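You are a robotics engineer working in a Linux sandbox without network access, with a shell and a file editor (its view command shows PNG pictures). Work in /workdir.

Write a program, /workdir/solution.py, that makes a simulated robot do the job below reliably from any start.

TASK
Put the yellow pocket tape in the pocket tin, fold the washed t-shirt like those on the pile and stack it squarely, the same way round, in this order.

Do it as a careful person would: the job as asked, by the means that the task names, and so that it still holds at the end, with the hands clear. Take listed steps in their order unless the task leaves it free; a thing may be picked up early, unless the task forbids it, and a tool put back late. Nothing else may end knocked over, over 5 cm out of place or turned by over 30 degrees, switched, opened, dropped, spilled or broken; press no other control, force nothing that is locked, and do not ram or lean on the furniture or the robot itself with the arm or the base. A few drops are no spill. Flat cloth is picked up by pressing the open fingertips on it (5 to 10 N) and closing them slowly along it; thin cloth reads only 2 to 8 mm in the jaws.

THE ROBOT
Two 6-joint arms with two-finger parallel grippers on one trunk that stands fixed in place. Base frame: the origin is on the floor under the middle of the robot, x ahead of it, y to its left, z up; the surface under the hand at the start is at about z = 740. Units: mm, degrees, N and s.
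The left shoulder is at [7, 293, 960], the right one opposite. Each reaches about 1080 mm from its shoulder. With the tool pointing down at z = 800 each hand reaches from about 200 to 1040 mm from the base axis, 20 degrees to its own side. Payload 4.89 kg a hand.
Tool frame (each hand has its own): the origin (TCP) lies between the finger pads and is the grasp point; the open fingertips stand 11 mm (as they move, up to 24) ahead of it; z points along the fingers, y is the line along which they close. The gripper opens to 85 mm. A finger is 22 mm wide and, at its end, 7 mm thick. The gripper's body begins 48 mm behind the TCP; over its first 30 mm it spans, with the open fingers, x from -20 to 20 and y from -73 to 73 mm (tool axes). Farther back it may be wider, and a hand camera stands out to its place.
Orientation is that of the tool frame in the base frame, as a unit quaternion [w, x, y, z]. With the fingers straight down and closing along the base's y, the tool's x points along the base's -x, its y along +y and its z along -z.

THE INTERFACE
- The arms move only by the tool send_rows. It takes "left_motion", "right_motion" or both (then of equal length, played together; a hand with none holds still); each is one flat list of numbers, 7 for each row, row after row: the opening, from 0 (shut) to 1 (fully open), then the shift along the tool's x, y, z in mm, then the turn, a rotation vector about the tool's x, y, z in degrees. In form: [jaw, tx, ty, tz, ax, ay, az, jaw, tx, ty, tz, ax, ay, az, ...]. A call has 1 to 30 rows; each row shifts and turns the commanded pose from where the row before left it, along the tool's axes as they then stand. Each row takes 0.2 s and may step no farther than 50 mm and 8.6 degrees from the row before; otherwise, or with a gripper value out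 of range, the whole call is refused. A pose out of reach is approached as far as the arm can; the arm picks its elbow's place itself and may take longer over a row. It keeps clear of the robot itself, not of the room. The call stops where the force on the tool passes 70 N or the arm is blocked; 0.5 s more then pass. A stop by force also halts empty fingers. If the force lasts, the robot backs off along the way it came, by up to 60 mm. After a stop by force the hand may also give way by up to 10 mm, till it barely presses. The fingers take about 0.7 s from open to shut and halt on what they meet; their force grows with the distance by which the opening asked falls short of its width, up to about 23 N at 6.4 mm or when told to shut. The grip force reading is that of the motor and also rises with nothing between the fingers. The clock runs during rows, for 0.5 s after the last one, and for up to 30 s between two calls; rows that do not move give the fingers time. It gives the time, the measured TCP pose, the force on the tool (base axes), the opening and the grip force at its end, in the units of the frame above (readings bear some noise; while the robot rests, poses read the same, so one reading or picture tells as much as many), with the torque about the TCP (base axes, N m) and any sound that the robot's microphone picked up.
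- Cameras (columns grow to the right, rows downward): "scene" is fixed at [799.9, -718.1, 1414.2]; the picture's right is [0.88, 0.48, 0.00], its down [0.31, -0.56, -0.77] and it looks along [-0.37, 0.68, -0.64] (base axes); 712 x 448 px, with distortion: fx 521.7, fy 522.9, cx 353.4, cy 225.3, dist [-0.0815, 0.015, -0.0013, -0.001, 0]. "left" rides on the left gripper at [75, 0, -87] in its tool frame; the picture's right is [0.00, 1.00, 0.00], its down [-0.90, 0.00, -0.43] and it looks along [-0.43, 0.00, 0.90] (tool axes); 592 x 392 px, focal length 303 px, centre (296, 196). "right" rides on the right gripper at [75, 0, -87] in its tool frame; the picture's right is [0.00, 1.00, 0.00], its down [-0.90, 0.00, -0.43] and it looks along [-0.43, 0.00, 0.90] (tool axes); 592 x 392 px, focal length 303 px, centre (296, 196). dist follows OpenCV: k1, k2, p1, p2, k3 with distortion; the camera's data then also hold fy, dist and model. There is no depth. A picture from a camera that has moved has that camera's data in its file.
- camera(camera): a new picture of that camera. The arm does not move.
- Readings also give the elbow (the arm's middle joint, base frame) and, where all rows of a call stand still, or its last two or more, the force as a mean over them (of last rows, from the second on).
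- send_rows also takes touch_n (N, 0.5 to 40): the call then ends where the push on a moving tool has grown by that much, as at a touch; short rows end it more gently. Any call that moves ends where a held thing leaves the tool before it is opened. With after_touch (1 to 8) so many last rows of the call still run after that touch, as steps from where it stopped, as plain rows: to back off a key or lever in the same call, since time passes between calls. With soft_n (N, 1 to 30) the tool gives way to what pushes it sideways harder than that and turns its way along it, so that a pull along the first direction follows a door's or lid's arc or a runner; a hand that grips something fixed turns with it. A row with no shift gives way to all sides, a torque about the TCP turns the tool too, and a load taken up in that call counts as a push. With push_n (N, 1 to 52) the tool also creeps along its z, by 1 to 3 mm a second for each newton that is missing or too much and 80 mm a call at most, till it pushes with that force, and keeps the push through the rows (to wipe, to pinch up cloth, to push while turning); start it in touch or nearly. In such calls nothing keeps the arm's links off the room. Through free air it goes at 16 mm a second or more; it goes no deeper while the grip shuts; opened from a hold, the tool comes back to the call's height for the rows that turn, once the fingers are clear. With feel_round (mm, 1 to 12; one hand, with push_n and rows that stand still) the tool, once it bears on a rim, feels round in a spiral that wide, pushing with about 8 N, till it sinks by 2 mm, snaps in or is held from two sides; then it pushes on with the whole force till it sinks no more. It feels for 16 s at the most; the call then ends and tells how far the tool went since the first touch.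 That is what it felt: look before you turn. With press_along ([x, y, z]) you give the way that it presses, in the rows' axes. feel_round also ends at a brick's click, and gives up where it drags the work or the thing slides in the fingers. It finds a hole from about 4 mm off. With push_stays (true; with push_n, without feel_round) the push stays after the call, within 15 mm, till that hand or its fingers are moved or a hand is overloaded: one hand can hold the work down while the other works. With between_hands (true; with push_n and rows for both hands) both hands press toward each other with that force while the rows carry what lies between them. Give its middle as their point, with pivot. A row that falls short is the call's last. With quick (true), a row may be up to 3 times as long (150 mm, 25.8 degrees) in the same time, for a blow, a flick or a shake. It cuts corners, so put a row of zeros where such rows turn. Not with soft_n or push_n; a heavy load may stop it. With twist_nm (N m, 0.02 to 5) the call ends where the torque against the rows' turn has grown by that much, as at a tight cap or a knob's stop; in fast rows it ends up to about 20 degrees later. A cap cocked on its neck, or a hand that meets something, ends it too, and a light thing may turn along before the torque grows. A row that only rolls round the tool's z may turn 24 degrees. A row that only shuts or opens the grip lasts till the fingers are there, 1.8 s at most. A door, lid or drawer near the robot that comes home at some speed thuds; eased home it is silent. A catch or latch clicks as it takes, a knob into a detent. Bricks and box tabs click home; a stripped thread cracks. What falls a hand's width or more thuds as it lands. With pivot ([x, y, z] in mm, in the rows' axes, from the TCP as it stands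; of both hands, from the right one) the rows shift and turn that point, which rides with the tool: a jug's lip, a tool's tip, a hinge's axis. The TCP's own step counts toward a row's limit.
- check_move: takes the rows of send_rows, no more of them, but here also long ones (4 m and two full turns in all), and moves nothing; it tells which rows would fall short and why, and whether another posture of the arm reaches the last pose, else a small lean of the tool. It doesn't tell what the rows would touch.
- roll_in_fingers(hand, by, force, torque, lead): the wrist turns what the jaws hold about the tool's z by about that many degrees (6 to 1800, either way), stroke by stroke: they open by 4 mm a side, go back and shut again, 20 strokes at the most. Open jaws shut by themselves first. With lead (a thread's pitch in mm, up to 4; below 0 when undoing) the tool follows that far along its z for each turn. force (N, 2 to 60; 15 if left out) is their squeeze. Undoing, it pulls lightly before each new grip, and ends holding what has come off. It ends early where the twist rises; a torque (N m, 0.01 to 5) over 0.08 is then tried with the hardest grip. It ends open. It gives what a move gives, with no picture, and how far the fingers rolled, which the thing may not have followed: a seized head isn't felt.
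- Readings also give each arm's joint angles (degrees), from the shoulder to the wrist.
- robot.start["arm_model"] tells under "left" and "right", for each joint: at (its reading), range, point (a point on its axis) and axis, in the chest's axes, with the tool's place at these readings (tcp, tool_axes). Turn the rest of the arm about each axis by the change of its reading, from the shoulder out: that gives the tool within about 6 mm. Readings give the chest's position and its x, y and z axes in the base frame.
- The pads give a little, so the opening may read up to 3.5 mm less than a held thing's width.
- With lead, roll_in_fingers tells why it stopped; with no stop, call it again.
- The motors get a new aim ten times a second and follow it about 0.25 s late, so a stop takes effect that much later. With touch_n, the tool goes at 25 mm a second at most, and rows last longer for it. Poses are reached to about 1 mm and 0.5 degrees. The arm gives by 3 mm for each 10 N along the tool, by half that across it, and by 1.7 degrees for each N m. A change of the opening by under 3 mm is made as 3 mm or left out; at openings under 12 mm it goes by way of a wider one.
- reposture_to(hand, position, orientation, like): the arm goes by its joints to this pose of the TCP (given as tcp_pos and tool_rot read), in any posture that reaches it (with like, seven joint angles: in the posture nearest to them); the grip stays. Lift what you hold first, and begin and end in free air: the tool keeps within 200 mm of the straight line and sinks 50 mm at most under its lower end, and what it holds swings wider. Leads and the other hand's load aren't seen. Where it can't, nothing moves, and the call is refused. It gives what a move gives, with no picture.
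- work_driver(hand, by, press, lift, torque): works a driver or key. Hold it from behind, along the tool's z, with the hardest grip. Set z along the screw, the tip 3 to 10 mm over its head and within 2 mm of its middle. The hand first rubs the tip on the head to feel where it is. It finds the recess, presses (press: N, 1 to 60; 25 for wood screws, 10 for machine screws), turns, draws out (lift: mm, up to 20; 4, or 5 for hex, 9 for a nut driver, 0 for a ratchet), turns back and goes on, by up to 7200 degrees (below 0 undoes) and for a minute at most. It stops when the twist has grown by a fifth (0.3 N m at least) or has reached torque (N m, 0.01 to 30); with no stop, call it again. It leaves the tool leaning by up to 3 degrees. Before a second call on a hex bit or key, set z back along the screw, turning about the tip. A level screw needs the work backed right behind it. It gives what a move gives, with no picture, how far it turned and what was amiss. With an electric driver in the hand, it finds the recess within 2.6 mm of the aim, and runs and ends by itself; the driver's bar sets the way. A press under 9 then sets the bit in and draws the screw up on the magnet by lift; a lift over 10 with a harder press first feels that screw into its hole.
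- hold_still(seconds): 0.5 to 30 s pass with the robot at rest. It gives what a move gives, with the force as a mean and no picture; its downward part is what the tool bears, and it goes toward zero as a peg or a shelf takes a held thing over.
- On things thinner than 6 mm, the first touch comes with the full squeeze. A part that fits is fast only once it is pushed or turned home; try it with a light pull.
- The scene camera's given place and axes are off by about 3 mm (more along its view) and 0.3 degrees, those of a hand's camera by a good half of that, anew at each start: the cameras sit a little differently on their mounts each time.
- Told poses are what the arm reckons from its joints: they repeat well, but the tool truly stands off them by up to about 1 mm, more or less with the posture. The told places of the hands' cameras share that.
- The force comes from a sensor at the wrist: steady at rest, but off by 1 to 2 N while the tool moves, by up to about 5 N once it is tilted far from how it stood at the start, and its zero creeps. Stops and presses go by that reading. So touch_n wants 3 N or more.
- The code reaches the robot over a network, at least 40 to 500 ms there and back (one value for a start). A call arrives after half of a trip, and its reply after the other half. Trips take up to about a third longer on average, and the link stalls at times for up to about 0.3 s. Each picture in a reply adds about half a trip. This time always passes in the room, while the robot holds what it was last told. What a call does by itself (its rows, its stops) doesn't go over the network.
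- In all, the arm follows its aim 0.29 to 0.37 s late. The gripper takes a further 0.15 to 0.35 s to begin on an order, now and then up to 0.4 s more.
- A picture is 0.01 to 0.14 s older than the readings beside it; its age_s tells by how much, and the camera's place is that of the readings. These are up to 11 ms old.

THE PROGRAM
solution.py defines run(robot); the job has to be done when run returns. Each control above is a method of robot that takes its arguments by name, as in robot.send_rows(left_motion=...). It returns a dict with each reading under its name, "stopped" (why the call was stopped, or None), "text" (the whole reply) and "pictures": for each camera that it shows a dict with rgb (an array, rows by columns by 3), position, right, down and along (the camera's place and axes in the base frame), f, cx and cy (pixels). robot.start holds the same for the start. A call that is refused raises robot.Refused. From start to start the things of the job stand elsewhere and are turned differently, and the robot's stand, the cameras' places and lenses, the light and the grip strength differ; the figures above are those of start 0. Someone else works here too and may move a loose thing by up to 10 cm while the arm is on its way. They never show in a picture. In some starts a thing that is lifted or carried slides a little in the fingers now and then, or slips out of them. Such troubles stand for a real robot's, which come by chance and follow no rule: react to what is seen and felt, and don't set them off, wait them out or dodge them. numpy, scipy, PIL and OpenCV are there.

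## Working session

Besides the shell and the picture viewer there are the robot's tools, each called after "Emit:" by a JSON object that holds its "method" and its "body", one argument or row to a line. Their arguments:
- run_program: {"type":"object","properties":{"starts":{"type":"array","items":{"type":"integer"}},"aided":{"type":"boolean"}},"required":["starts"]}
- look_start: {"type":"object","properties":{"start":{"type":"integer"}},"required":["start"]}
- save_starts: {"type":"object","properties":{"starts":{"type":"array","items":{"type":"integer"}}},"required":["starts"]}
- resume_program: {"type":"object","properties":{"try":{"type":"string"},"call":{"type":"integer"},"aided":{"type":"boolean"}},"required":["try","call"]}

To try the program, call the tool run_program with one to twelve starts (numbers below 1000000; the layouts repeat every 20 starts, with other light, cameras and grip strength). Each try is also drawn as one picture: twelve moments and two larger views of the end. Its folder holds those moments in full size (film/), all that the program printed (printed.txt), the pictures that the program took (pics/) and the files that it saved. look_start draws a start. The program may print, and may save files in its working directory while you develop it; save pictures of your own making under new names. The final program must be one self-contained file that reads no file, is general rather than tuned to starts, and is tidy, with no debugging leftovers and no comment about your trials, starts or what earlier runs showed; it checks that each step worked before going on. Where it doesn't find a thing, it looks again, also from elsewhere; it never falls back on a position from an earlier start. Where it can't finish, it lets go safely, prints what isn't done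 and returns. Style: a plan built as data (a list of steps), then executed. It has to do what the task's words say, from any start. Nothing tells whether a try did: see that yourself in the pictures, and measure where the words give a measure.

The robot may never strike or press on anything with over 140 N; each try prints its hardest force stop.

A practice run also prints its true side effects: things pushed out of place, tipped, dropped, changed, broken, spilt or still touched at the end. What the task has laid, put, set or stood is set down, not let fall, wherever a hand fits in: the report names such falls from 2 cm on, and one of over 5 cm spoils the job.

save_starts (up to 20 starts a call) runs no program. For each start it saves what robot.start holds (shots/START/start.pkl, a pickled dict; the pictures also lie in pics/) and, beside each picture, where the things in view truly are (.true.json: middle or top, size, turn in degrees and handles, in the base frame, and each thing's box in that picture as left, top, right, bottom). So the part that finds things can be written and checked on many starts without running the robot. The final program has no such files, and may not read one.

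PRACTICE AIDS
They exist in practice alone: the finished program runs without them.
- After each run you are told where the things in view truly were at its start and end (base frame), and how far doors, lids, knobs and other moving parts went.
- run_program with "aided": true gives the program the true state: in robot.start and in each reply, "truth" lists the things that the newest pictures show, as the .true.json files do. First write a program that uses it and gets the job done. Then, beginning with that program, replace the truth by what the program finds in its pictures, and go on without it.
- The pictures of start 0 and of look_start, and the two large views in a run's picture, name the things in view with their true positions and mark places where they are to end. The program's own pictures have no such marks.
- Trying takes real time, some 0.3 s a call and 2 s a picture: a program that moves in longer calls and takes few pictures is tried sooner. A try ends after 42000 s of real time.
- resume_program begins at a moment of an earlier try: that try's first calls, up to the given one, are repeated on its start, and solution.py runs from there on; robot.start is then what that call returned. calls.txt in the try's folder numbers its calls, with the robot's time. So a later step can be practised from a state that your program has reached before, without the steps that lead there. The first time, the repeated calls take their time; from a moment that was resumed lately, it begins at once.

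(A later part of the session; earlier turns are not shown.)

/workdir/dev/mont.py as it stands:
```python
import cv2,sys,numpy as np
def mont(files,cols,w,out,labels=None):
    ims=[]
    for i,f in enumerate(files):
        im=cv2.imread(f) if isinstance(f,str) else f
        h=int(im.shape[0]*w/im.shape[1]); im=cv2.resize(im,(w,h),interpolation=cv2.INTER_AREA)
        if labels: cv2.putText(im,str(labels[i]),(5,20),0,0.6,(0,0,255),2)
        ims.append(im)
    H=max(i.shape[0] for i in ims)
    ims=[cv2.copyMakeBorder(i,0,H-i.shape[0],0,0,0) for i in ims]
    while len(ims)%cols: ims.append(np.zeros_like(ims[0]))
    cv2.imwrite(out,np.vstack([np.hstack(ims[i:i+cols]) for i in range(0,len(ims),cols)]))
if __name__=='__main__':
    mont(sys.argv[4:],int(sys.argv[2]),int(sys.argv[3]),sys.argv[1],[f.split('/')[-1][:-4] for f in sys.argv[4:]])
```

Emit:
{"method": "run_program", "body": {
  "starts": [1980,1986,2008,1991,1997,2018,1999,2001,1984,2007,2010,2012],
  "aided": false
}}

```text
start 1980: the program ran to its end; ended at 296 s after 113 calls; force stops 0; side effects: none; picture: runs/020_start1980/film.png
truly, at the start (base frame, mm): yellow pocket tape middle [393.0, -2.0, 753.0], turned -93.0 degrees; pocket tin top [587.0, 74.0, 743.0], turned -58.0 degrees; washed orange crew t-shirt middle [605.0, -340.0, 742.0], its own corners (two of the hem, then the upper outer ends) [[238.0, -91.0, 742.0], [238.0, -589.0, 742.0], [787.0, -702.0, 741.0], [787.0, 22.0, 741.0]], the middle of its top edge [918.0, -340.0, 742.0], 100% lying open; pocket tin middle [587.0, 74.0, 754.0], turned 32.0 degrees
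truly, at the end (base frame, mm): yellow pocket tape middle [586.0, 77.0, 757.0], turned -148.0 degrees; pocket tin top [587.0, 74.0, 743.0], turned -58.0 degrees; washed orange crew t-shirt middle [488.0, -964.0, 833.0], its own corners (two of the hem, then the upper outer ends) [[624.0, -951.0, 840.0], [643.0, -916.0, 800.0], [526.0, -827.0, 800.0], [508.0, -948.0, 824.0]], the middle of its top edge [634.0, -990.0, 820.0], 15% lying open; folded orange crew t-shirt middle [500.0, -880.0, 789.0], turned -92.0 degrees; folded orange crew t-shirt middle [510.0, -886.0, 769.0], turned -91.0 degrees; folded orange crew t-shirt middle [516.0, -888.0, 749.0], turned -93.0 degrees; pocket tin middle [587.0, 74.0, 754.0], turned 32.0 degrees
Could not fold the sides under, onto the pile: the hands cannot both follow the fold.
Could not fold the sides under, onto the pile: the hands cannot both follow the fold.
Could not fold the sides under, onto the pile: an arm fell short of its aim.
Not done: fold the sides under, onto the pile; check the stack.

start 1986: the program ran to its end; ended at 233 s after 82 calls; force stops 0; side effects: none; picture: runs/020_start1986/film.png
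truly, at the start (base frame, mm): yellow pocket tape middle [337.0, 211.0, 753.0], turned 11.0 degrees; pocket tin top [566.0, 151.0, 743.0], turned -115.0 degrees; washed orange crew t-shirt middle [655.0, -240.0, 742.0], its own corners (two of the hem, then the upper outer ends) [[288.0, 9.0, 742.0], [288.0, -489.0, 742.0], [838.0, -602.0, 741.0], [837.0, 122.0, 741.0]], the middle of its top edge [969.0, -240.0, 742.0], 100% lying open; pocket tin middle [566.0, 151.0, 754.0], turned -25.0 degrees
truly, at the end (base frame, mm): yellow pocket tape middle [568.0, 145.0, 757.0], turned 64.0 degrees; pocket tin top [566.0, 151.0, 743.0], turned -115.0 degrees; washed orange crew t-shirt middle [560.0, -809.0, 811.0], its own corners (two of the hem, then the upper outer ends) [[699.0, -776.0, 800.0], [698.0, -842.0, 800.0], [602.0, -749.0, 800.0], [623.0, -821.0, 820.0]], the middle of its top edge [742.0, -821.0, 800.0], 28% lying open; folded orange crew t-shirt middle [570.0, -809.0, 789.0], turned -95.0 degrees; folded orange crew t-shirt middle [580.0, -818.0, 769.0], turned -93.0 degrees; folded orange crew t-shirt middle [585.0, -821.0, 749.0], turned -95.0 degrees; pocket tin middle [566.0, 151.0, 754.0], turned -25.0 degrees
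Done.

start 2008: the program ran to its end; ended at 232 s after 89 calls; force stops 0; side effects: none; picture: runs/020_start2008/film.png
truly, at the start (base frame, mm): yellow pocket tape middle [401.0, 55.0, 753.0], turned 9.0 degrees; pocket tin top [571.0, 31.0, 743.0], turned -101.0 degrees; washed orange crew t-shirt middle [705.0, -290.0, 742.0], its own corners (two of the hem, then the upper outer ends) [[338.0, -41.0, 742.0], [338.0, -539.0, 742.0], [888.0, -652.0, 741.0], [887.0, 72.0, 741.0]], the middle of its top edge [1019.0, -290.0, 742.0], 100% lying open; pocket tin middle [571.0, 31.0, 754.0], turned -11.0 degrees
truly, at the end (base frame, mm): yellow pocket tape middle [569.0, 31.0, 757.0], turned 79.0 degrees; pocket tin top [571.0, 31.0, 743.0], turned -101.0 degrees; washed orange crew t-shirt middle [561.0, -805.0, 813.0], its own corners (two of the hem, then the upper outer ends) [[690.0, -764.0, 800.0], [719.0, -833.0, 800.0], [608.0, -751.0, 800.0], [616.0, -819.0, 809.0]], the middle of its top edge [731.0, -781.0, 800.0], 27% lying open; folded orange crew t-shirt middle [567.0, -799.0, 789.0], turned -89.0 degrees; folded orange crew t-shirt middle [576.0, -801.0, 769.0], turned -88.0 degrees; folded orange crew t-shirt middle [582.0, -803.0, 749.0], turned -90.0 degrees; pocket tin middle [571.0, 31.0, 754.0], turned -11.0 degrees
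Done.

start 1991: the program ran to its end; ended at 239 s after 82 calls; force stops 0; side effects: none; picture: runs/020_start1991/film.png
truly, at the start (base frame, mm): yellow pocket tape middle [518.0, 168.0, 753.0], turned -75.0 degrees; pocket tin top [662.0, 255.0, 743.0], turned -122.0 degrees; washed orange crew t-shirt middle [755.0, -190.0, 742.0], its own corners (two of the hem, then the upper outer ends) [[388.0, 59.0, 742.0], [388.0, -439.0, 742.0], [938.0, -552.0, 741.0], [937.0, 172.0, 741.0]], the middle of its top edge [1069.0, -190.0, 742.0], 100% lying open; pocket tin middle [662.0, 255.0, 754.0], turned -32.0 degrees
truly, at the end (base frame, mm): yellow pocket tape middle [664.0, 256.0, 757.0], turned -32.0 degrees; pocket tin top [662.0, 255.0, 743.0], turned -122.0 degrees; washed orange crew t-shirt middle [640.0, -748.0, 813.0], its own corners (two of the hem, then the upper outer ends) [[772.0, -682.0, 800.0], [777.0, -737.0, 800.0], [666.0, -695.0, 800.0], [712.0, -758.0, 822.0]], the middle of its top edge [815.0, -703.0, 800.0], 27% lying open; folded orange crew t-shirt middle [653.0, -743.0, 789.0], turned -77.0 degrees; folded orange crew t-shirt middle [661.0, -745.0, 769.0], turned -76.0 degrees; folded orange crew t-shirt middle [666.0, -745.0, 749.0], turned -77.0 degrees; pocket tin middle [662.0, 255.0, 754.0], turned -32.0 degrees
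Done.

start 1997: the program ran to its end; ended at 211 s after 82 calls; force stops 0; side effects: none; picture: runs/020_start1997/film.png
truly, at the start (base frame, mm): yellow pocket tape middle [382.0, 8.0, 753.0], turned 95.0 degrees; pocket tin top [550.0, 147.0, 743.0], turned -81.0 degrees; washed orange crew t-shirt middle [705.0, -340.0, 742.0], its own corners (two of the hem, then the upper outer ends) [[338.0, -91.0, 742.0], [338.0, -589.0, 742.0], [887.0, -702.0, 741.0], [887.0, 22.0, 741.0]], the middle of its top edge [1018.0, -340.0, 742.0], 100% lying open; pocket tin middle [550.0, 147.0, 754.0], turned 9.0 degrees
truly, at the end (base frame, mm): yellow pocket tape middle [550.0, 152.0, 757.0], turned 9.0 degrees; pocket tin top [550.0, 147.0, 743.0], turned -81.0 degrees; washed orange crew t-shirt middle [609.0, -906.0, 811.0], its own corners (two of the hem, then the upper outer ends) [[744.0, -904.0, 800.0], [742.0, -966.0, 800.0], [664.0, -858.0, 800.0], [685.0, -932.0, 818.0]], the middle of its top edge [788.0, -946.0, 800.0], 28% lying open; pocket tin middle [550.0, 147.0, 754.0], turned 9.0 degrees; folded orange crew t-shirt middle [616.0, -905.0, 789.0], turned -103.0 degrees; folded orange crew t-shirt middle [623.0, -914.0, 769.0], turned -102.0 degrees; folded orange crew t-shirt middle [629.0, -914.0, 749.0], turned -103.0 degrees
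Done.

start 2018: the program ran to its end; ended at 225 s after 85 calls; force stops 0; side effects: none; picture: runs/020_start2018/film.png
truly, at the start (base frame, mm): yellow pocket tape middle [368.0, 263.0, 753.0], turned -159.0 degrees; pocket tin top [567.0, 154.0, 743.0], turned -72.0 degrees; washed orange crew t-shirt middle [705.0, -190.0, 742.0], its own corners (two of the hem, then the upper outer ends) [[338.0, 59.0, 742.0], [338.0, -439.0, 742.0], [887.0, -552.0, 741.0], [887.0, 172.0, 741.0]], the middle of its top edge [1018.0, -190.0, 742.0], 100% lying open; pocket tin middle [567.0, 154.0, 754.0], turned 18.0 degrees
truly, at the end (base frame, mm): yellow pocket tape middle [566.0, 154.0, 757.0], turned -73.0 degrees; pocket tin top [567.0, 154.0, 743.0], turned -72.0 degrees; washed orange crew t-shirt middle [577.0, -775.0, 811.0], its own corners (two of the hem, then the upper outer ends) [[718.0, -743.0, 800.0], [727.0, -803.0, 800.0], [615.0, -715.0, 800.0], [640.0, -790.0, 814.0]], the middle of its top edge [757.0, -757.0, 800.0], 28% lying open; folded orange crew t-shirt middle [590.0, -767.0, 789.0], turned -89.0 degrees; folded orange crew t-shirt middle [599.0, -769.0, 769.0], turned -87.0 degrees; folded orange crew t-shirt middle [606.0, -771.0, 749.0], turned -89.0 degrees; pocket tin middle [567.0, 154.0, 754.0], turned 18.0 degrees
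Done.

start 1999: the program ran to its end; ended at 343 s after 113 calls; force stops 0; side effects: none; picture: runs/020_start1999/film.png
truly, at the start (base frame, mm): yellow pocket tape middle [384.0, 220.0, 753.0], turned 8.0 degrees; pocket tin top [524.0, 89.0, 743.0], turned -63.0 degrees; washed orange crew t-shirt middle [655.0, -240.0, 742.0], its own corners (two of the hem, then the upper outer ends) [[288.0, 9.0, 742.0], [288.0, -489.0, 742.0], [838.0, -602.0, 741.0], [837.0, 122.0, 741.0]], the middle of its top edge [969.0, -240.0, 742.0], 100% lying open; pocket tin middle [524.0, 89.0, 754.0], turned 27.0 degrees
truly, at the end (base frame, mm): yellow pocket tape middle [522.0, 90.0, 757.0], turned -63.0 degrees; pocket tin top [524.0, 89.0, 743.0], turned -63.0 degrees; washed orange crew t-shirt middle [610.0, -848.0, 814.0], its own corners (two of the hem, then the upper outer ends) [[714.0, -749.0, 805.0], [738.0, -793.0, 800.0], [609.0, -746.0, 800.0], [690.0, -849.0, 810.0]], the middle of its top edge [779.0, -794.0, 800.0], 25% lying open; folded orange crew t-shirt middle [607.0, -816.0, 789.0], turned -67.0 degrees; folded orange crew t-shirt middle [614.0, -826.0, 769.0], turned -66.0 degrees; folded orange crew t-shirt middle [619.0, -826.0, 749.0], turned -67.0 degrees; pocket tin middle [524.0, 89.0, 754.0], turned 27.0 degrees
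Could not fold the sides under, onto the pile: the hands cannot both follow the fold.
Could not fold the sides under, onto the pile: an arm fell short of its aim.
Could not fold the sides under, onto the pile: an arm fell short of its aim.
Could not slide the pile back to its place: the pile is not to be seen.
Not done: fold the sides under, onto the pile; check the stack.

start 2001: the program ran to its end; ended at 216 s after 84 calls; force stops 0; side effects: none; picture: runs/020_start2001/film.png
truly, at the start (base frame, mm): yellow pocket tape middle [288.0, 157.0, 753.0], turned -133.0 degrees; pocket tin top [535.0, 206.0, 743.0], turned -91.0 degrees; washed orange crew t-shirt middle [605.0, -190.0, 742.0], its own corners (two of the hem, then the upper outer ends) [[238.0, 59.0, 742.0], [238.0, -439.0, 742.0], [788.0, -552.0, 741.0], [787.0, 172.0, 741.0]], the middle of its top edge [919.0, -190.0, 742.0], 100% lying open; pocket tin middle [535.0, 206.0, 754.0], turned -1.0 degrees
truly, at the end (base frame, mm): yellow pocket tape middle [535.0, 205.0, 757.0], turned 178.0 degrees; pocket tin top [535.0, 206.0, 743.0], turned -91.0 degrees; washed orange crew t-shirt middle [452.0, -735.0, 813.0], its own corners (two of the hem, then the upper outer ends) [[574.0, -729.0, 800.0], [574.0, -802.0, 800.0], [508.0, -693.0, 800.0], [517.0, -796.0, 813.0]], the middle of its top edge [627.0, -774.0, 800.0], 28% lying open; folded orange crew t-shirt middle [459.0, -729.0, 789.0], turned -104.0 degrees; folded orange crew t-shirt middle [466.0, -736.0, 769.0], turned -103.0 degrees; folded orange crew t-shirt middle [470.0, -737.0, 749.0], turned -105.0 degrees; pocket tin middle [535.0, 206.0, 754.0], turned -1.0 degrees
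Done.

start 1984: the program ran to its end; ended at 235 s after 82 calls; force stops 0; side effects: none; picture: runs/020_start1984/film.png
truly, at the start (base frame, mm): yellow pocket tape middle [400.0, 119.0, 753.0], turned 66.0 degrees; pocket tin top [659.0, 160.0, 743.0], turned -73.0 degrees; washed orange crew t-shirt middle [705.0, -290.0, 742.0], its own corners (two of the hem, then the upper outer ends) [[338.0, -41.0, 742.0], [338.0, -539.0, 742.0], [887.0, -652.0, 741.0], [887.0, 72.0, 741.0]], the middle of its top edge [1018.0, -290.0, 742.0], 100% lying open; pocket tin middle [659.0, 160.0, 754.0], turned 17.0 degrees
truly, at the end (base frame, mm): yellow pocket tape middle [659.0, 161.0, 757.0], turned 17.0 degrees; pocket tin top [659.0, 160.0, 743.0], turned -73.0 degrees; washed orange crew t-shirt middle [522.0, -845.0, 811.0], its own corners (two of the hem, then the upper outer ends) [[667.0, -793.0, 800.0], [675.0, -863.0, 800.0], [554.0, -779.0, 800.0], [586.0, -898.0, 808.0]], the middle of its top edge [693.0, -826.0, 800.0], 27% lying open; folded orange crew t-shirt middle [534.0, -848.0, 789.0], turned -88.0 degrees; folded orange crew t-shirt middle [542.0, -847.0, 769.0], turned -86.0 degrees; folded orange crew t-shirt middle [549.0, -850.0, 749.0], turned -88.0 degrees; pocket tin middle [659.0, 160.0, 754.0], turned 17.0 degrees
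Done.

start 2007: the program ran to its end; ended at 223 s after 84 calls; force stops 0; side effects: none; picture: runs/020_start2007/film.png
truly, at the start (base frame, mm): yellow pocket tape middle [269.0, 178.0, 753.0], turned 36.0 degrees; pocket tin top [487.0, 229.0, 743.0], turned -126.0 degrees; washed orange crew t-shirt middle [605.0, -190.0, 742.0], its own corners (two of the hem, then the upper outer ends) [[238.0, 59.0, 742.0], [238.0, -439.0, 742.0], [788.0, -552.0, 741.0], [787.0, 172.0, 741.0]], the middle of its top edge [919.0, -190.0, 742.0], 100% lying open; pocket tin middle [487.0, 229.0, 754.0], turned -36.0 degrees
truly, at the end (base frame, mm): yellow pocket tape middle [486.0, 228.0, 757.0], turned 54.0 degrees; pocket tin top [487.0, 229.0, 743.0], turned -126.0 degrees; washed orange crew t-shirt middle [415.0, -695.0, 811.0], its own corners (two of the hem, then the upper outer ends) [[551.0, -650.0, 800.0], [566.0, -722.0, 800.0], [457.0, -640.0, 800.0], [474.0, -742.0, 813.0]], the middle of its top edge [596.0, -656.0, 800.0], 29% lying open; folded orange crew t-shirt middle [427.0, -684.0, 789.0], turned -84.0 degrees; folded orange crew t-shirt middle [436.0, -680.0, 769.0], turned -82.0 degrees; folded orange crew t-shirt middle [440.0, -680.0, 749.0], turned -84.0 degrees; pocket tin middle [487.0, 229.0, 754.0], turned -36.0 degrees
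Done.

start 2010: the program ran to its end; ended at 218 s after 84 calls; force stops 0; side effects: none; picture: runs/020_start2010/film.png
truly, at the start (base frame, mm): yellow pocket tape middle [383.0, 127.0, 753.0], turned -125.0 degrees; pocket tin top [539.0, 259.0, 743.0], turned -118.0 degrees; washed orange crew t-shirt middle [655.0, -240.0, 742.0], its own corners (two of the hem, then the upper outer ends) [[288.0, 9.0, 742.0], [288.0, -489.0, 742.0], [837.0, -602.0, 741.0], [837.0, 122.0, 741.0]], the middle of its top edge [968.0, -240.0, 742.0], 100% lying open; pocket tin middle [539.0, 259.0, 754.0], turned -28.0 degrees
truly, at the end (base frame, mm): yellow pocket tape middle [539.0, 255.0, 757.0], turned 152.0 degrees; pocket tin top [539.0, 259.0, 743.0], turned -118.0 degrees; washed orange crew t-shirt middle [524.0, -806.0, 811.0], its own corners (two of the hem, then the upper outer ends) [[678.0, -778.0, 800.0], [650.0, -862.0, 800.0], [585.0, -764.0, 800.0], [578.0, -866.0, 816.0]], the middle of its top edge [702.0, -833.0, 800.0], 28% lying open; folded orange crew t-shirt middle [535.0, -802.0, 789.0], turned -101.0 degrees; folded orange crew t-shirt middle [542.0, -813.0, 769.0], turned -100.0 degrees; pocket tin middle [539.0, 259.0, 754.0], turned -28.0 degrees; folded orange crew t-shirt middle [546.0, -813.0, 749.0], turned -101.0 degrees
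Done.

start 2012: the program ran to its end; ended at 230 s after 84 calls; force stops 0; side effects: none; picture: runs/020_start2012/film.png
truly, at the start (base frame, mm): yellow pocket tape middle [350.0, 97.0, 753.0], turned -34.0 degrees; pocket tin top [540.0, 158.0, 743.0], turned -58.0 degrees; washed orange crew t-shirt middle [655.0, -290.0, 742.0], its own corners (two of the hem, then the upper outer ends) [[288.0, -41.0, 742.0], [288.0, -539.0, 742.0], [837.0, -652.0, 741.0], [837.0, 72.0, 741.0]], the middle of its top edge [968.0, -290.0, 742.0], 100% lying open; pocket tin middle [540.0, 158.0, 754.0], turned 32.0 degrees
truly, at the end (base frame, mm): washed orange crew t-shirt middle [466.0, -801.0, 811.0], its own corners (two of the hem, then the upper outer ends) [[611.0, -728.0, 800.0], [605.0, -812.0, 800.0], [485.0, -749.0, 800.0], [540.0, -844.0, 808.0]], the middle of its top edge [641.0, -776.0, 800.0], 27% lying open; folded orange crew t-shirt middle [479.0, -796.0, 789.0], turned -87.0 degrees; pocket tin middle [540.0, 158.0, 754.0], turned 32.0 degrees
Done.
```

```bash
cd /workdir/dev; python pk3.py 020; for n in 1980 1999; do echo == $n; sed -n '/PLAN/p;/fold_onto_pile/,/Not done/p' ../runs/020_start$n/log.txt | grep -vE "travel<look|found" | cut -c1-330 | head -42; done
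```

```text
== 1980
   PLAN half [ 782.8 -255.2] 16.0 spot [ 386.2 -435.9   -3.4] args (array([ 240.5, -336.9,    0.2]), array([587.8,  74.7,  31.6]), array([ 519.9, -884.6,   -3.4]), Edges(near=np.float64(220.0), far=np.float64(995.0), left=np.float64(400.0)))
136.9 (1709) travel<approach<fold<fold_onto_pile      | [ 605 -169  890   15   -9   -2] F[-1  0  0] w60.1 | [855 -99 890  16  -7  -2] F[-1  0  0] w59.2 
   CHECK [-30.7   4.7 310.8 384.2 251.2  93.9  24.3 422.1 137.6 170.8 306. ] left hand would fall short: row 12 (row 12: the arm would meet the other arm; short by 23.0 mm and 3.0 degrees; no clear posture reaches the last pose from here) right hand would fall short: row 12 (row 12: the arm would meet the other arm; short by 22.
138.5 (1716) travel<approach<fold<fold_onto_pile      | [ 607 -168  891   16   -1    0] F[0 0 0] w60.1 | [857 -98 890  16   0   0] F[0 0 0] w59.2 
   CHECK [-35.    1.2 311.2 401.3 250.2  93.5  24.5 422.5 152.2 170.8 296.1] left hand would fall short: row 12 (row 12: the arm would meet the other arm; short by 54.0 mm and 7.0 degrees; no clear posture reaches the last pose from here) right hand would fall short: row 12 (row 12: the arm would meet the other arm; short by 32.
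144.6 (1733) travel<approach<fold<fold_onto_pile      | [ 607 -168  890  195   -1    0] F[0 0 0] w60.1 | [857 -98 890  16   0   0] F[0 0 0] w59.2 
   CHECK [-30.9   8.4 134.4 376.3 250.1  92.8  24.1 426.2 153.5 171.5 288.5] left hand would fall short: row 12 (row 12: the arm would meet the other arm; short by 22.0 mm and 2.0 degrees; no clear posture reaches the last pose from here) right hand would fall short: row 12 (row 12: the arm would meet the other arm; short by 22.
146.2 (1740) travel<approach<fold<fold_onto_pile      | [ 606 -169  890 -165   -9   -3] F[0 0 1] w60.1 | [854 -99 891  16  -7  -2] F[0 0 0] w59.2 
   CHECK [-44.6   4.8 110.7 361.1 250.1  93.2  17.5 421.9 137.6 144.9 314.5] left hand would fall short: row 5, 12 (row 5: the arm would meet the other arm; short by 14.0 mm and 2.0 degrees; no clear posture reaches the last pose from here) right hand would fall short: row 12 (row 12: the arm would meet the other arm; short by 4
Could not fold the sides under, onto the pile: the hands cannot both follow the fold.
172.3 (1817) travel<approach<fold<fold_onto_pile      | [452 319 997  -3   0   0] F[0 0 0] w60.1 | [ 758 -281 1179  -14   -2    5] F[0 0 0] w59.2 
177.3 (1830) travel<approach<fold<fold_onto_pile      | [ 605 -169  888 -164   -9   -2] F[-1  0  0] w60.1 | [ 852 -101  889   16   -8   -2] F[-1  0  0] w59.2 
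   CHECK [-33.4   3.7 128.3 363.7 250.9  92.7  22.4 419.9 139.4 164.2 299.9] left hand would fall short: row 12, 13 (row 12: the arm would meet the other arm; short by 34.0 mm and 5.0 degrees; no clear posture reaches the last pose from here) right hand would fall short: row 12, 13 (row 12: the arm would meet the other arm; shor
183.6 (1845) travel<approach<fold<fold_onto_pile      | [ 604 -170  890   16  -11   -3] F[-1 -1  0] w60.1 | [ 851 -101  890   16   -8   -2] F[-1  0  0] w59.2 
   CHECK [-37.8   9.2 311.  383.6 251.2  93.9  22.4 416.5 138.9 154.4 304.7] left hand would fall short: row 12 (row 12: the arm would meet the other arm; short by 23.0 mm and 3.0 degrees; no clear posture reaches the last pose from here) right hand would fall short: row 12 (row 12: the arm would meet the other arm; short by 22.
190.0 (1862) travel<approach<fold<fold_onto_pile      | [ 604 -170  891  196   -1    0] F[0 0 0] w60.1 | [ 855 -100  890   16    0    0] F[0 0 0] w59.2 
   CHECK [-30.8   8.4 136.2 378.5 250.1  92.8  23.9 426.2 155.8 171.6 288.5] left hand would fall short: row 12, 13 (row 12: the arm would meet the other arm; short by 29.0 mm and 2.0 degrees; no clear posture reaches the last pose from here) right hand would fall short: row 12, 13 (row 12: the arm would meet the other arm; shor
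196.3 (1878) travel<approach<fold<fold_onto_pile      | [ 604 -170  890 -344   -1   -1] F[0 0 0] w60.1 | [ 854 -100  890   16   -1    0] F[0 0 0] w59.2 
   CHECK [-35.2   1.1 311.2 403.3 250.1  93.5  24.5 423.  154.7 172.3 295.9] left hand would fall short: row 12 (row 12: the arm would meet the other arm; short by 56.0 mm and 8.0 degrees; no clear posture reaches the last pose from here) right hand would fall short: row 12 (row 12: the arm would meet the other arm; short by 48.
Could not fold the sides under, onto the pile: the hands cannot both follow the fold.
215.2 (1935) travel<approach<fold<fold_onto_pile      | [ 603 -171  890 -164   -6   -1] F[ 0 -1  0] w60.1 | [ 852 -100  889   16   -8   -2] F[0 0 0] w59.2 
   CHECK [-39.7   8.3 132.7 371.1 250.8  92.7  23.  421.7 140.2 170.6 299.5] left hand would fall short: row 12, 13 (row 12: the arm would meet the other arm; short by 28.0 mm and 4.0 degrees; no clear posture reaches the last pose from here) right hand would fall short: row 12, 13 (row 12: the arm would meet the other arm; shor
220.4 (1953) travel<approach<fold<fold_onto_pile      | [466 273 988 -19   0   0] F[0 0 0] w60.1 | [ 495 -614  987    2   -1    0] F[0 0 0] w59.2 
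225.1 (1967) travel<approach<fold<fold_onto_pile      | [ 603 -170  888   16   -6   -1] F[0 0 0] w60.1 | [ 853 -101  888   16   -8   -2] F[-1  0  0] w59.2 
   CHECK [-30.7   4.5 310.8 393.4 251.2  93.8  23.4 421.4 139.9 179.9 304.2] left hand would fall short: row 12, 13 (row 12: the arm would meet the other arm; short by 32.0 mm and 4.0 degrees; no clear posture reaches the last pose from here) right hand would fall short: row 12, 13 (row 12: the arm would meet the other arm; shor
231.3 (1986) travel<approach<fold<fold_onto_pile      | [ 604 -171  890 -164   -1    0] F[0 0 1] w60.1 | [ 853 -100  890   16    0    0] F[0 0 0] w59.2 
   CHECK [-30.4  10.9 136.7 379.2 250.1  92.8  24.2 425.3 156.7 171.6 288.5] every row is in reach
   MOVED? 0 36 5.2
233.1 (1995) pinch<fold<fold_onto_pile                | [ 603 -172  777 -164   -1    0] F[0 0 1] w60.1 | [854 -98 777  16   0   0] F[-1  0  0] w59.2 
234.6 (2025) pinch<fold<fold_onto_pile                | [ 603 -172  747 -164   -1    0] F[1 0 1] w60.1 | [853 -99 747  16   0   0] F[0 0 0] w59.2 
244.0 (2679) grip<pinch<fold<fold_onto_pile           | [ 603 -171  744 -164   -1   -1] F[1 1 9] w7.8 | [854 -98 745  16   0   0] F[-1  2  7] w8.4 
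248.3 (2991) fold<fold_onto_pile                      | [ 634 -267 1238 -164   22  -25] F[ 4  0 -2] w7.1 | [ 881 -196 1239   16   24   12] F[ 1 -1  0] w7.8 
252.3 (3234) fold<fold_onto_pile                      | [ 257 -348 1303 -182    3  -27] F[ 1 -1 -2] w7.1 | [ 518 -357 1302   -2    2   -7] F[-1  1 -1] w7.8 
257.6 (3546) fold<fold_onto_pile                      | [ 263 -506 1127 -182   20  -31] F[ 3 -1 -1] w7.1 | [ 522 -524 1127   -2   14  -18] F[-1  1  0] w7.8 
   !! left hand out of reach, approached as far as the arm can: row 8 (row 8: the arm would meet the other arm; short by 32.0 mm and 2.0 degrees)
   !! right hand out of reach, approached as far as the arm can: row 8 (row 8: the arm would meet the other arm; short by 18.0 mm and 1.0 degrees)
259.3 (3658) fold<fold_onto_pile                      | [ 263 -506 1127 -182   20  -31] F[ 3 -1 -2] w7.1 | [ 523 -524 1125   -2   14  -18] F[-1  1  0] w7.8 
   !! left hand out of reach, approached as far as the arm can: row 1 (row 1: the arm would meet the other arm; short by 15.0 mm and 1.0 degrees)
260.7 (3744) grip<release<fold<fold_onto_pile         | [ 263 -506 1127 -182   20  -31] F[ 2 -1 -1] w34.1 | [ 523 -524 1125   -2   14  -18] F[0 1 1] w33.5 
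261.6 (3787) withdraw<release<fold<fold_onto_pile     | [ 263 -506 1127 -182   20  -31] F[ 2 -1 -1] w34.1 | [ 523 -524 1125   -2   14  -18] F[0 1 1] w33.5 
Could not fold the sides under, onto the pile: an arm fell short of its aim.
267.9 (3834) travel<slide_pile<return_pile            | [ 449  330 1000 -360    0    0] F[1 0 0] w34.1 | [ 369 -254  855  -91    0  -10] F[-1  0  0] w84.9 
== 1999
   PLAN half [ 849.3 -145.6] 8.0 spot [ 419.3 -341.5   20.9] args (array([ 284.4, -239.2,    0.1]), array([522.7,  89.7,  27.5]), array([ 604.6, -827.4,   20.9]), Edges(near=np.float64(250.0), far=np.float64(1045.0), left=np.float64(495.0)))
161.4 (1728) travel<approach<fold<fold_onto_pile      | [ 688  -36  889 -171   15    2] F[ 0  1 -1] w60.1 | [946   3 891   9  18   3] F[ 1 -1  1] w59.2 
   CHECK [-10.4  25.   86.8 376.6 250.1  66.    7.6 422.1 154.5 179.5 263.8] left hand would fall short: row 12, 15 (row 12: the arm would meet the other arm; short by 4.0 mm and 0.0 degrees; no clear posture reaches the last pose from here) right hand would fall short: row 13, 15, 20, 21, 22, 23, 24, 25 (row 13: the arm would m
168.0 (1747) travel<approach<fold<fold_onto_pile      | [466 304 993 -12   1   0] F[0 0 0] w60.1 | [ 486 -633  988    1    1    0] F[0 0 0] w59.2 
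173.9 (1761) travel<approach<fold<fold_onto_pile      | [690 -36 890  10  19   3] F[ 0  1 -1] w60.1 | [941   2 892   9  18   3] F[1 0 1] w59.2 
   CHECK [-19.   13.  242.6 413.6 250.2  66.8  16.6 404.5 153.9 158.2 246.7] left hand would fall short: row 12, 13 (row 12: the arm would meet the other arm; short by 29.0 mm and 5.0 degrees; no clear posture reaches the last pose from here) right hand would fall short: row 12, 13, 14, 15, 19, 20, 24, 25 (row 12: the arm would 
179.7 (1779) travel<approach<fold<fold_onto_pile      | [476 292 988 -18   2   0] F[0 0 0] w60.1 | [ 503 -606  987    1    2    0] F[1 0 0] w59.2 
184.7 (1789) travel<approach<fold<fold_onto_pile      | [ 689  -36  890 -169   15    3] F[0 1 0] w60.1 | [944   3 894   9  18   3] F[ 1 -1  2] w59.2 
   CHECK [-29.4   5.   95.3 354.1 250.1  61.3  21.6 392.7 151.1 148.  242.2] left hand would fall short: row 12, 13, 20, 21 (row 12: the arm would meet the other arm; short by 12.0 mm and 3.0 degrees; no clear posture reaches the last pose from here) right hand would fall short: row 12, 13, 22, 23, 24 (row 12: the arm would meet
190.5 (1804) travel<approach<fold<fold_onto_pile      | [464 308 990 -11   1   0] F[ 0 -1  0] w60.1 | [ 482 -638  989    1    2    0] F[0 0 0] w59.2 
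195.5 (1815) travel<approach<fold<fold_onto_pile      | [689 -35 890  10  19   3] F[-1  1 -1] w60.1 | [946   1 887   8  18   3] F[ 1 -1  1] w59.2 
   CHECK [-34.5   4.5 236.5 387.4 250.1  63.8  20.7 399.7 150.8 173.9 256.9] left hand would fall short: row 12, 13, 19, 20, 21, 22 (row 12: the arm would meet the other arm; short by 19.0 mm and 5.0 degrees; no clear posture reaches the last pose from here) right hand would fall short: row 12, 13, 22, 23, 24, 25 (row 12: the ar
Could not fold the sides under, onto the pile: the hands cannot both follow the fold.
219.6 (1891) travel<approach<fold<fold_onto_pile      | [688 -36 889 189  15   2] F[0 0 0] w60.1 | [947   0 890   8  19   2] F[1 0 1] w59.2 
   CHECK [ 18.   25.   85.9 341.6 250.1  61.1  22.4 393.8 146.7 134.4 232.7] right hand would fall short: row 21, 22, 23, 24, 25 (row 21: the arm would meet the other arm; short by 43.0 mm and 3.0 degrees; another posture of the arm reaches the last pose)
221.1 (1897) travel<approach<fold<fold_onto_pile      | [ 688  -36  890 -172   15    2] F[ 0  0 -1] w60.1 | [946   0 891   8  18   3] F[ 1 -1  1] w59.2 
   CHECK [ -8.5  31.1  84.9 376.3 250.1  66.   11.6 421.9 154.6 179.4 263.7] left hand would fall short: row 16 (row 16: the arm would meet the other arm; short by 8.0 mm and 2.0 degrees; no clear posture reaches the last pose from here) right hand would fall short: row 16, 20, 21, 22, 23, 24, 25 (row 16: the arm would meet the 
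226.9 (1912) travel<approach<fold<fold_onto_pile      | [466 304 992 -12   1   0] F[ 0  0 -1] w60.1 | [ 485 -632  990    1    2    0] F[1 0 1] w59.2 
232.7 (1926) travel<approach<fold<fold_onto_pile      | [688 -37 890   8  16   2] F[0 0 0] w60.1 | [944   0 885   8  18   3] F[0 0 1] w59.2 
   CHECK [ -8.1  26.6 240.5 405.4 250.1  62.4  16.7 407.9 139.5 128.2 227.2] left hand would fall short: row 15 (row 15: the arm would meet the other arm; short by 8.0 mm and 2.0 degrees; no clear posture reaches the last pose from here) right hand would fall short: row 15, 20, 21, 22, 23, 24, 25 (row 15: the arm would meet the 
234.9 (1935) travel<approach<fold<fold_onto_pile      | [683 -33 890   8   3   0] F[1 0 0] w60.1 | [920 -12 891   8  12   1] F[0 0 1] w59.2 
   !! left hand out of reach, approached as far as the arm can: row 4 (row 4: the arm would meet the other arm; short by 1.0 mm and 4.0 degrees)
236.2 (1940) travel<approach<fold<fold_onto_pile      | [678 -24 894   8   3   0] F[ 0  0 -1] w60.1 | [919 -13 891   8  12   1] F[0 0 1] w59.2 
   !! right hand out of reach, approached as far as the arm can: row 1 (row 1: the arm would meet the other arm; short by 20.0 mm and 0.0 degrees)
Could not fold the sides under, onto the pile: an arm fell short of its aim.
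263.5 (2029) travel<approach<fold<fold_onto_pile      | [ 689  -36  890 -171   15    2] F[ 0  0 -1] w60.1 | [945  -1 889   8  18   2] F[ 1 -1  1] w59.2 
   CHECK [ 18.5  25.   84.3 334.5 250.1  69.6  21.3 395.4 151.6 178.3 263.2] every row is in reach
   MOVED? 0 31 3.0
266.1 (2040) pinch<fold<fold_onto_pile                | [ 690  -36  780 -172   15    2] F[-1  0  0] w60.1 | [945   0 781   8  18   3] F[1 0 1] w59.2 
267.8 (2072) pinch<fold<fold_onto_pile                | [ 688  -37  749 -172   15    2] F[-1  0  0] w60.1 | [946   1 750   8  18   3] F[ 1 -1  2] w59.2 
277.8 (2734) grip<pinch<fold<fold_onto_pile           | [ 692  -36  746 -172   16    2] F[1 0 8] w5.5 | [950   2 746   8  19   3] F[ 0 -2  8] w7.3 
282.0 (3036) fold<fold_onto_pile                      | [ 704 -135 1238 -169    2  -39] F[ 3  1 -1] w5.3 | [ 964 -100 1237   13   33   38] F[ 1 -2  2] w6.4 
287.0 (3321) fold<fold_onto_pile                      | [ 249 -320 1301 -158    6  -20] F[ 1  1 -1] w5.3 | [ 489 -218 1303   24   -3    3] F[ 0 -1 -1] w6.4 
293.9 (3722) fold<fold_onto_pile                      | [ 260 -339  831 -157   -3   -5] F[ 2 -1  0] w5.3 | [ 504 -256  844   24   -2    5] F[0 0 1] w6.4 
   !! right hand out of reach, approached as far as the arm can: row 17 (row 17: the arm would meet the other arm; short by 25.0 mm and 0.0 degrees)
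295.1 (3808) fold<fold_onto_pile                      | [ 260 -345  831 -157   -3   -6] F[2 1 1] w5.3 | [ 503 -251  836   23   -1    5] F[0 0 0] w6.4 
   !! right hand out of reach, approached as far as the arm can: row 2 (row 2: the arm would meet the other arm; short by 11.0 mm and 0.0 degrees)
297.0 (3931) grip<release<fold<fold_onto_pile         | [ 260 -345  830 -157   -3   -6] F[0 0 0] w34.3 | [ 503 -251  836   23   -1    5] F[1 0 0] w34.3 
298.6 (4028) withdraw<release<fold<fold_onto_pile     | [ 261 -341  890 -157   -2   -6] F[0 0 0] w34.3 | [ 503 -254  895   23   -1    5] F[ 1 -1  0] w34.3 
Could not fold the sides under, onto the pile: an arm fell short of its aim.
303.3 (4071) travel<slide_pile<return_pile            | [418 213 982 -27  -1  -1] F[0 0 0] w34.3 | [ 460 -606  982    4    0    1] F[1 0 0] w84.7 
308.3 (4087) travel<slide_pile<return_pile            | [ 450  330 1001    0    0    0] F[0 0 0] w34.3 | [ 349 -173  853  -67    4   -9] F[-1  0  1] w84.7 
```

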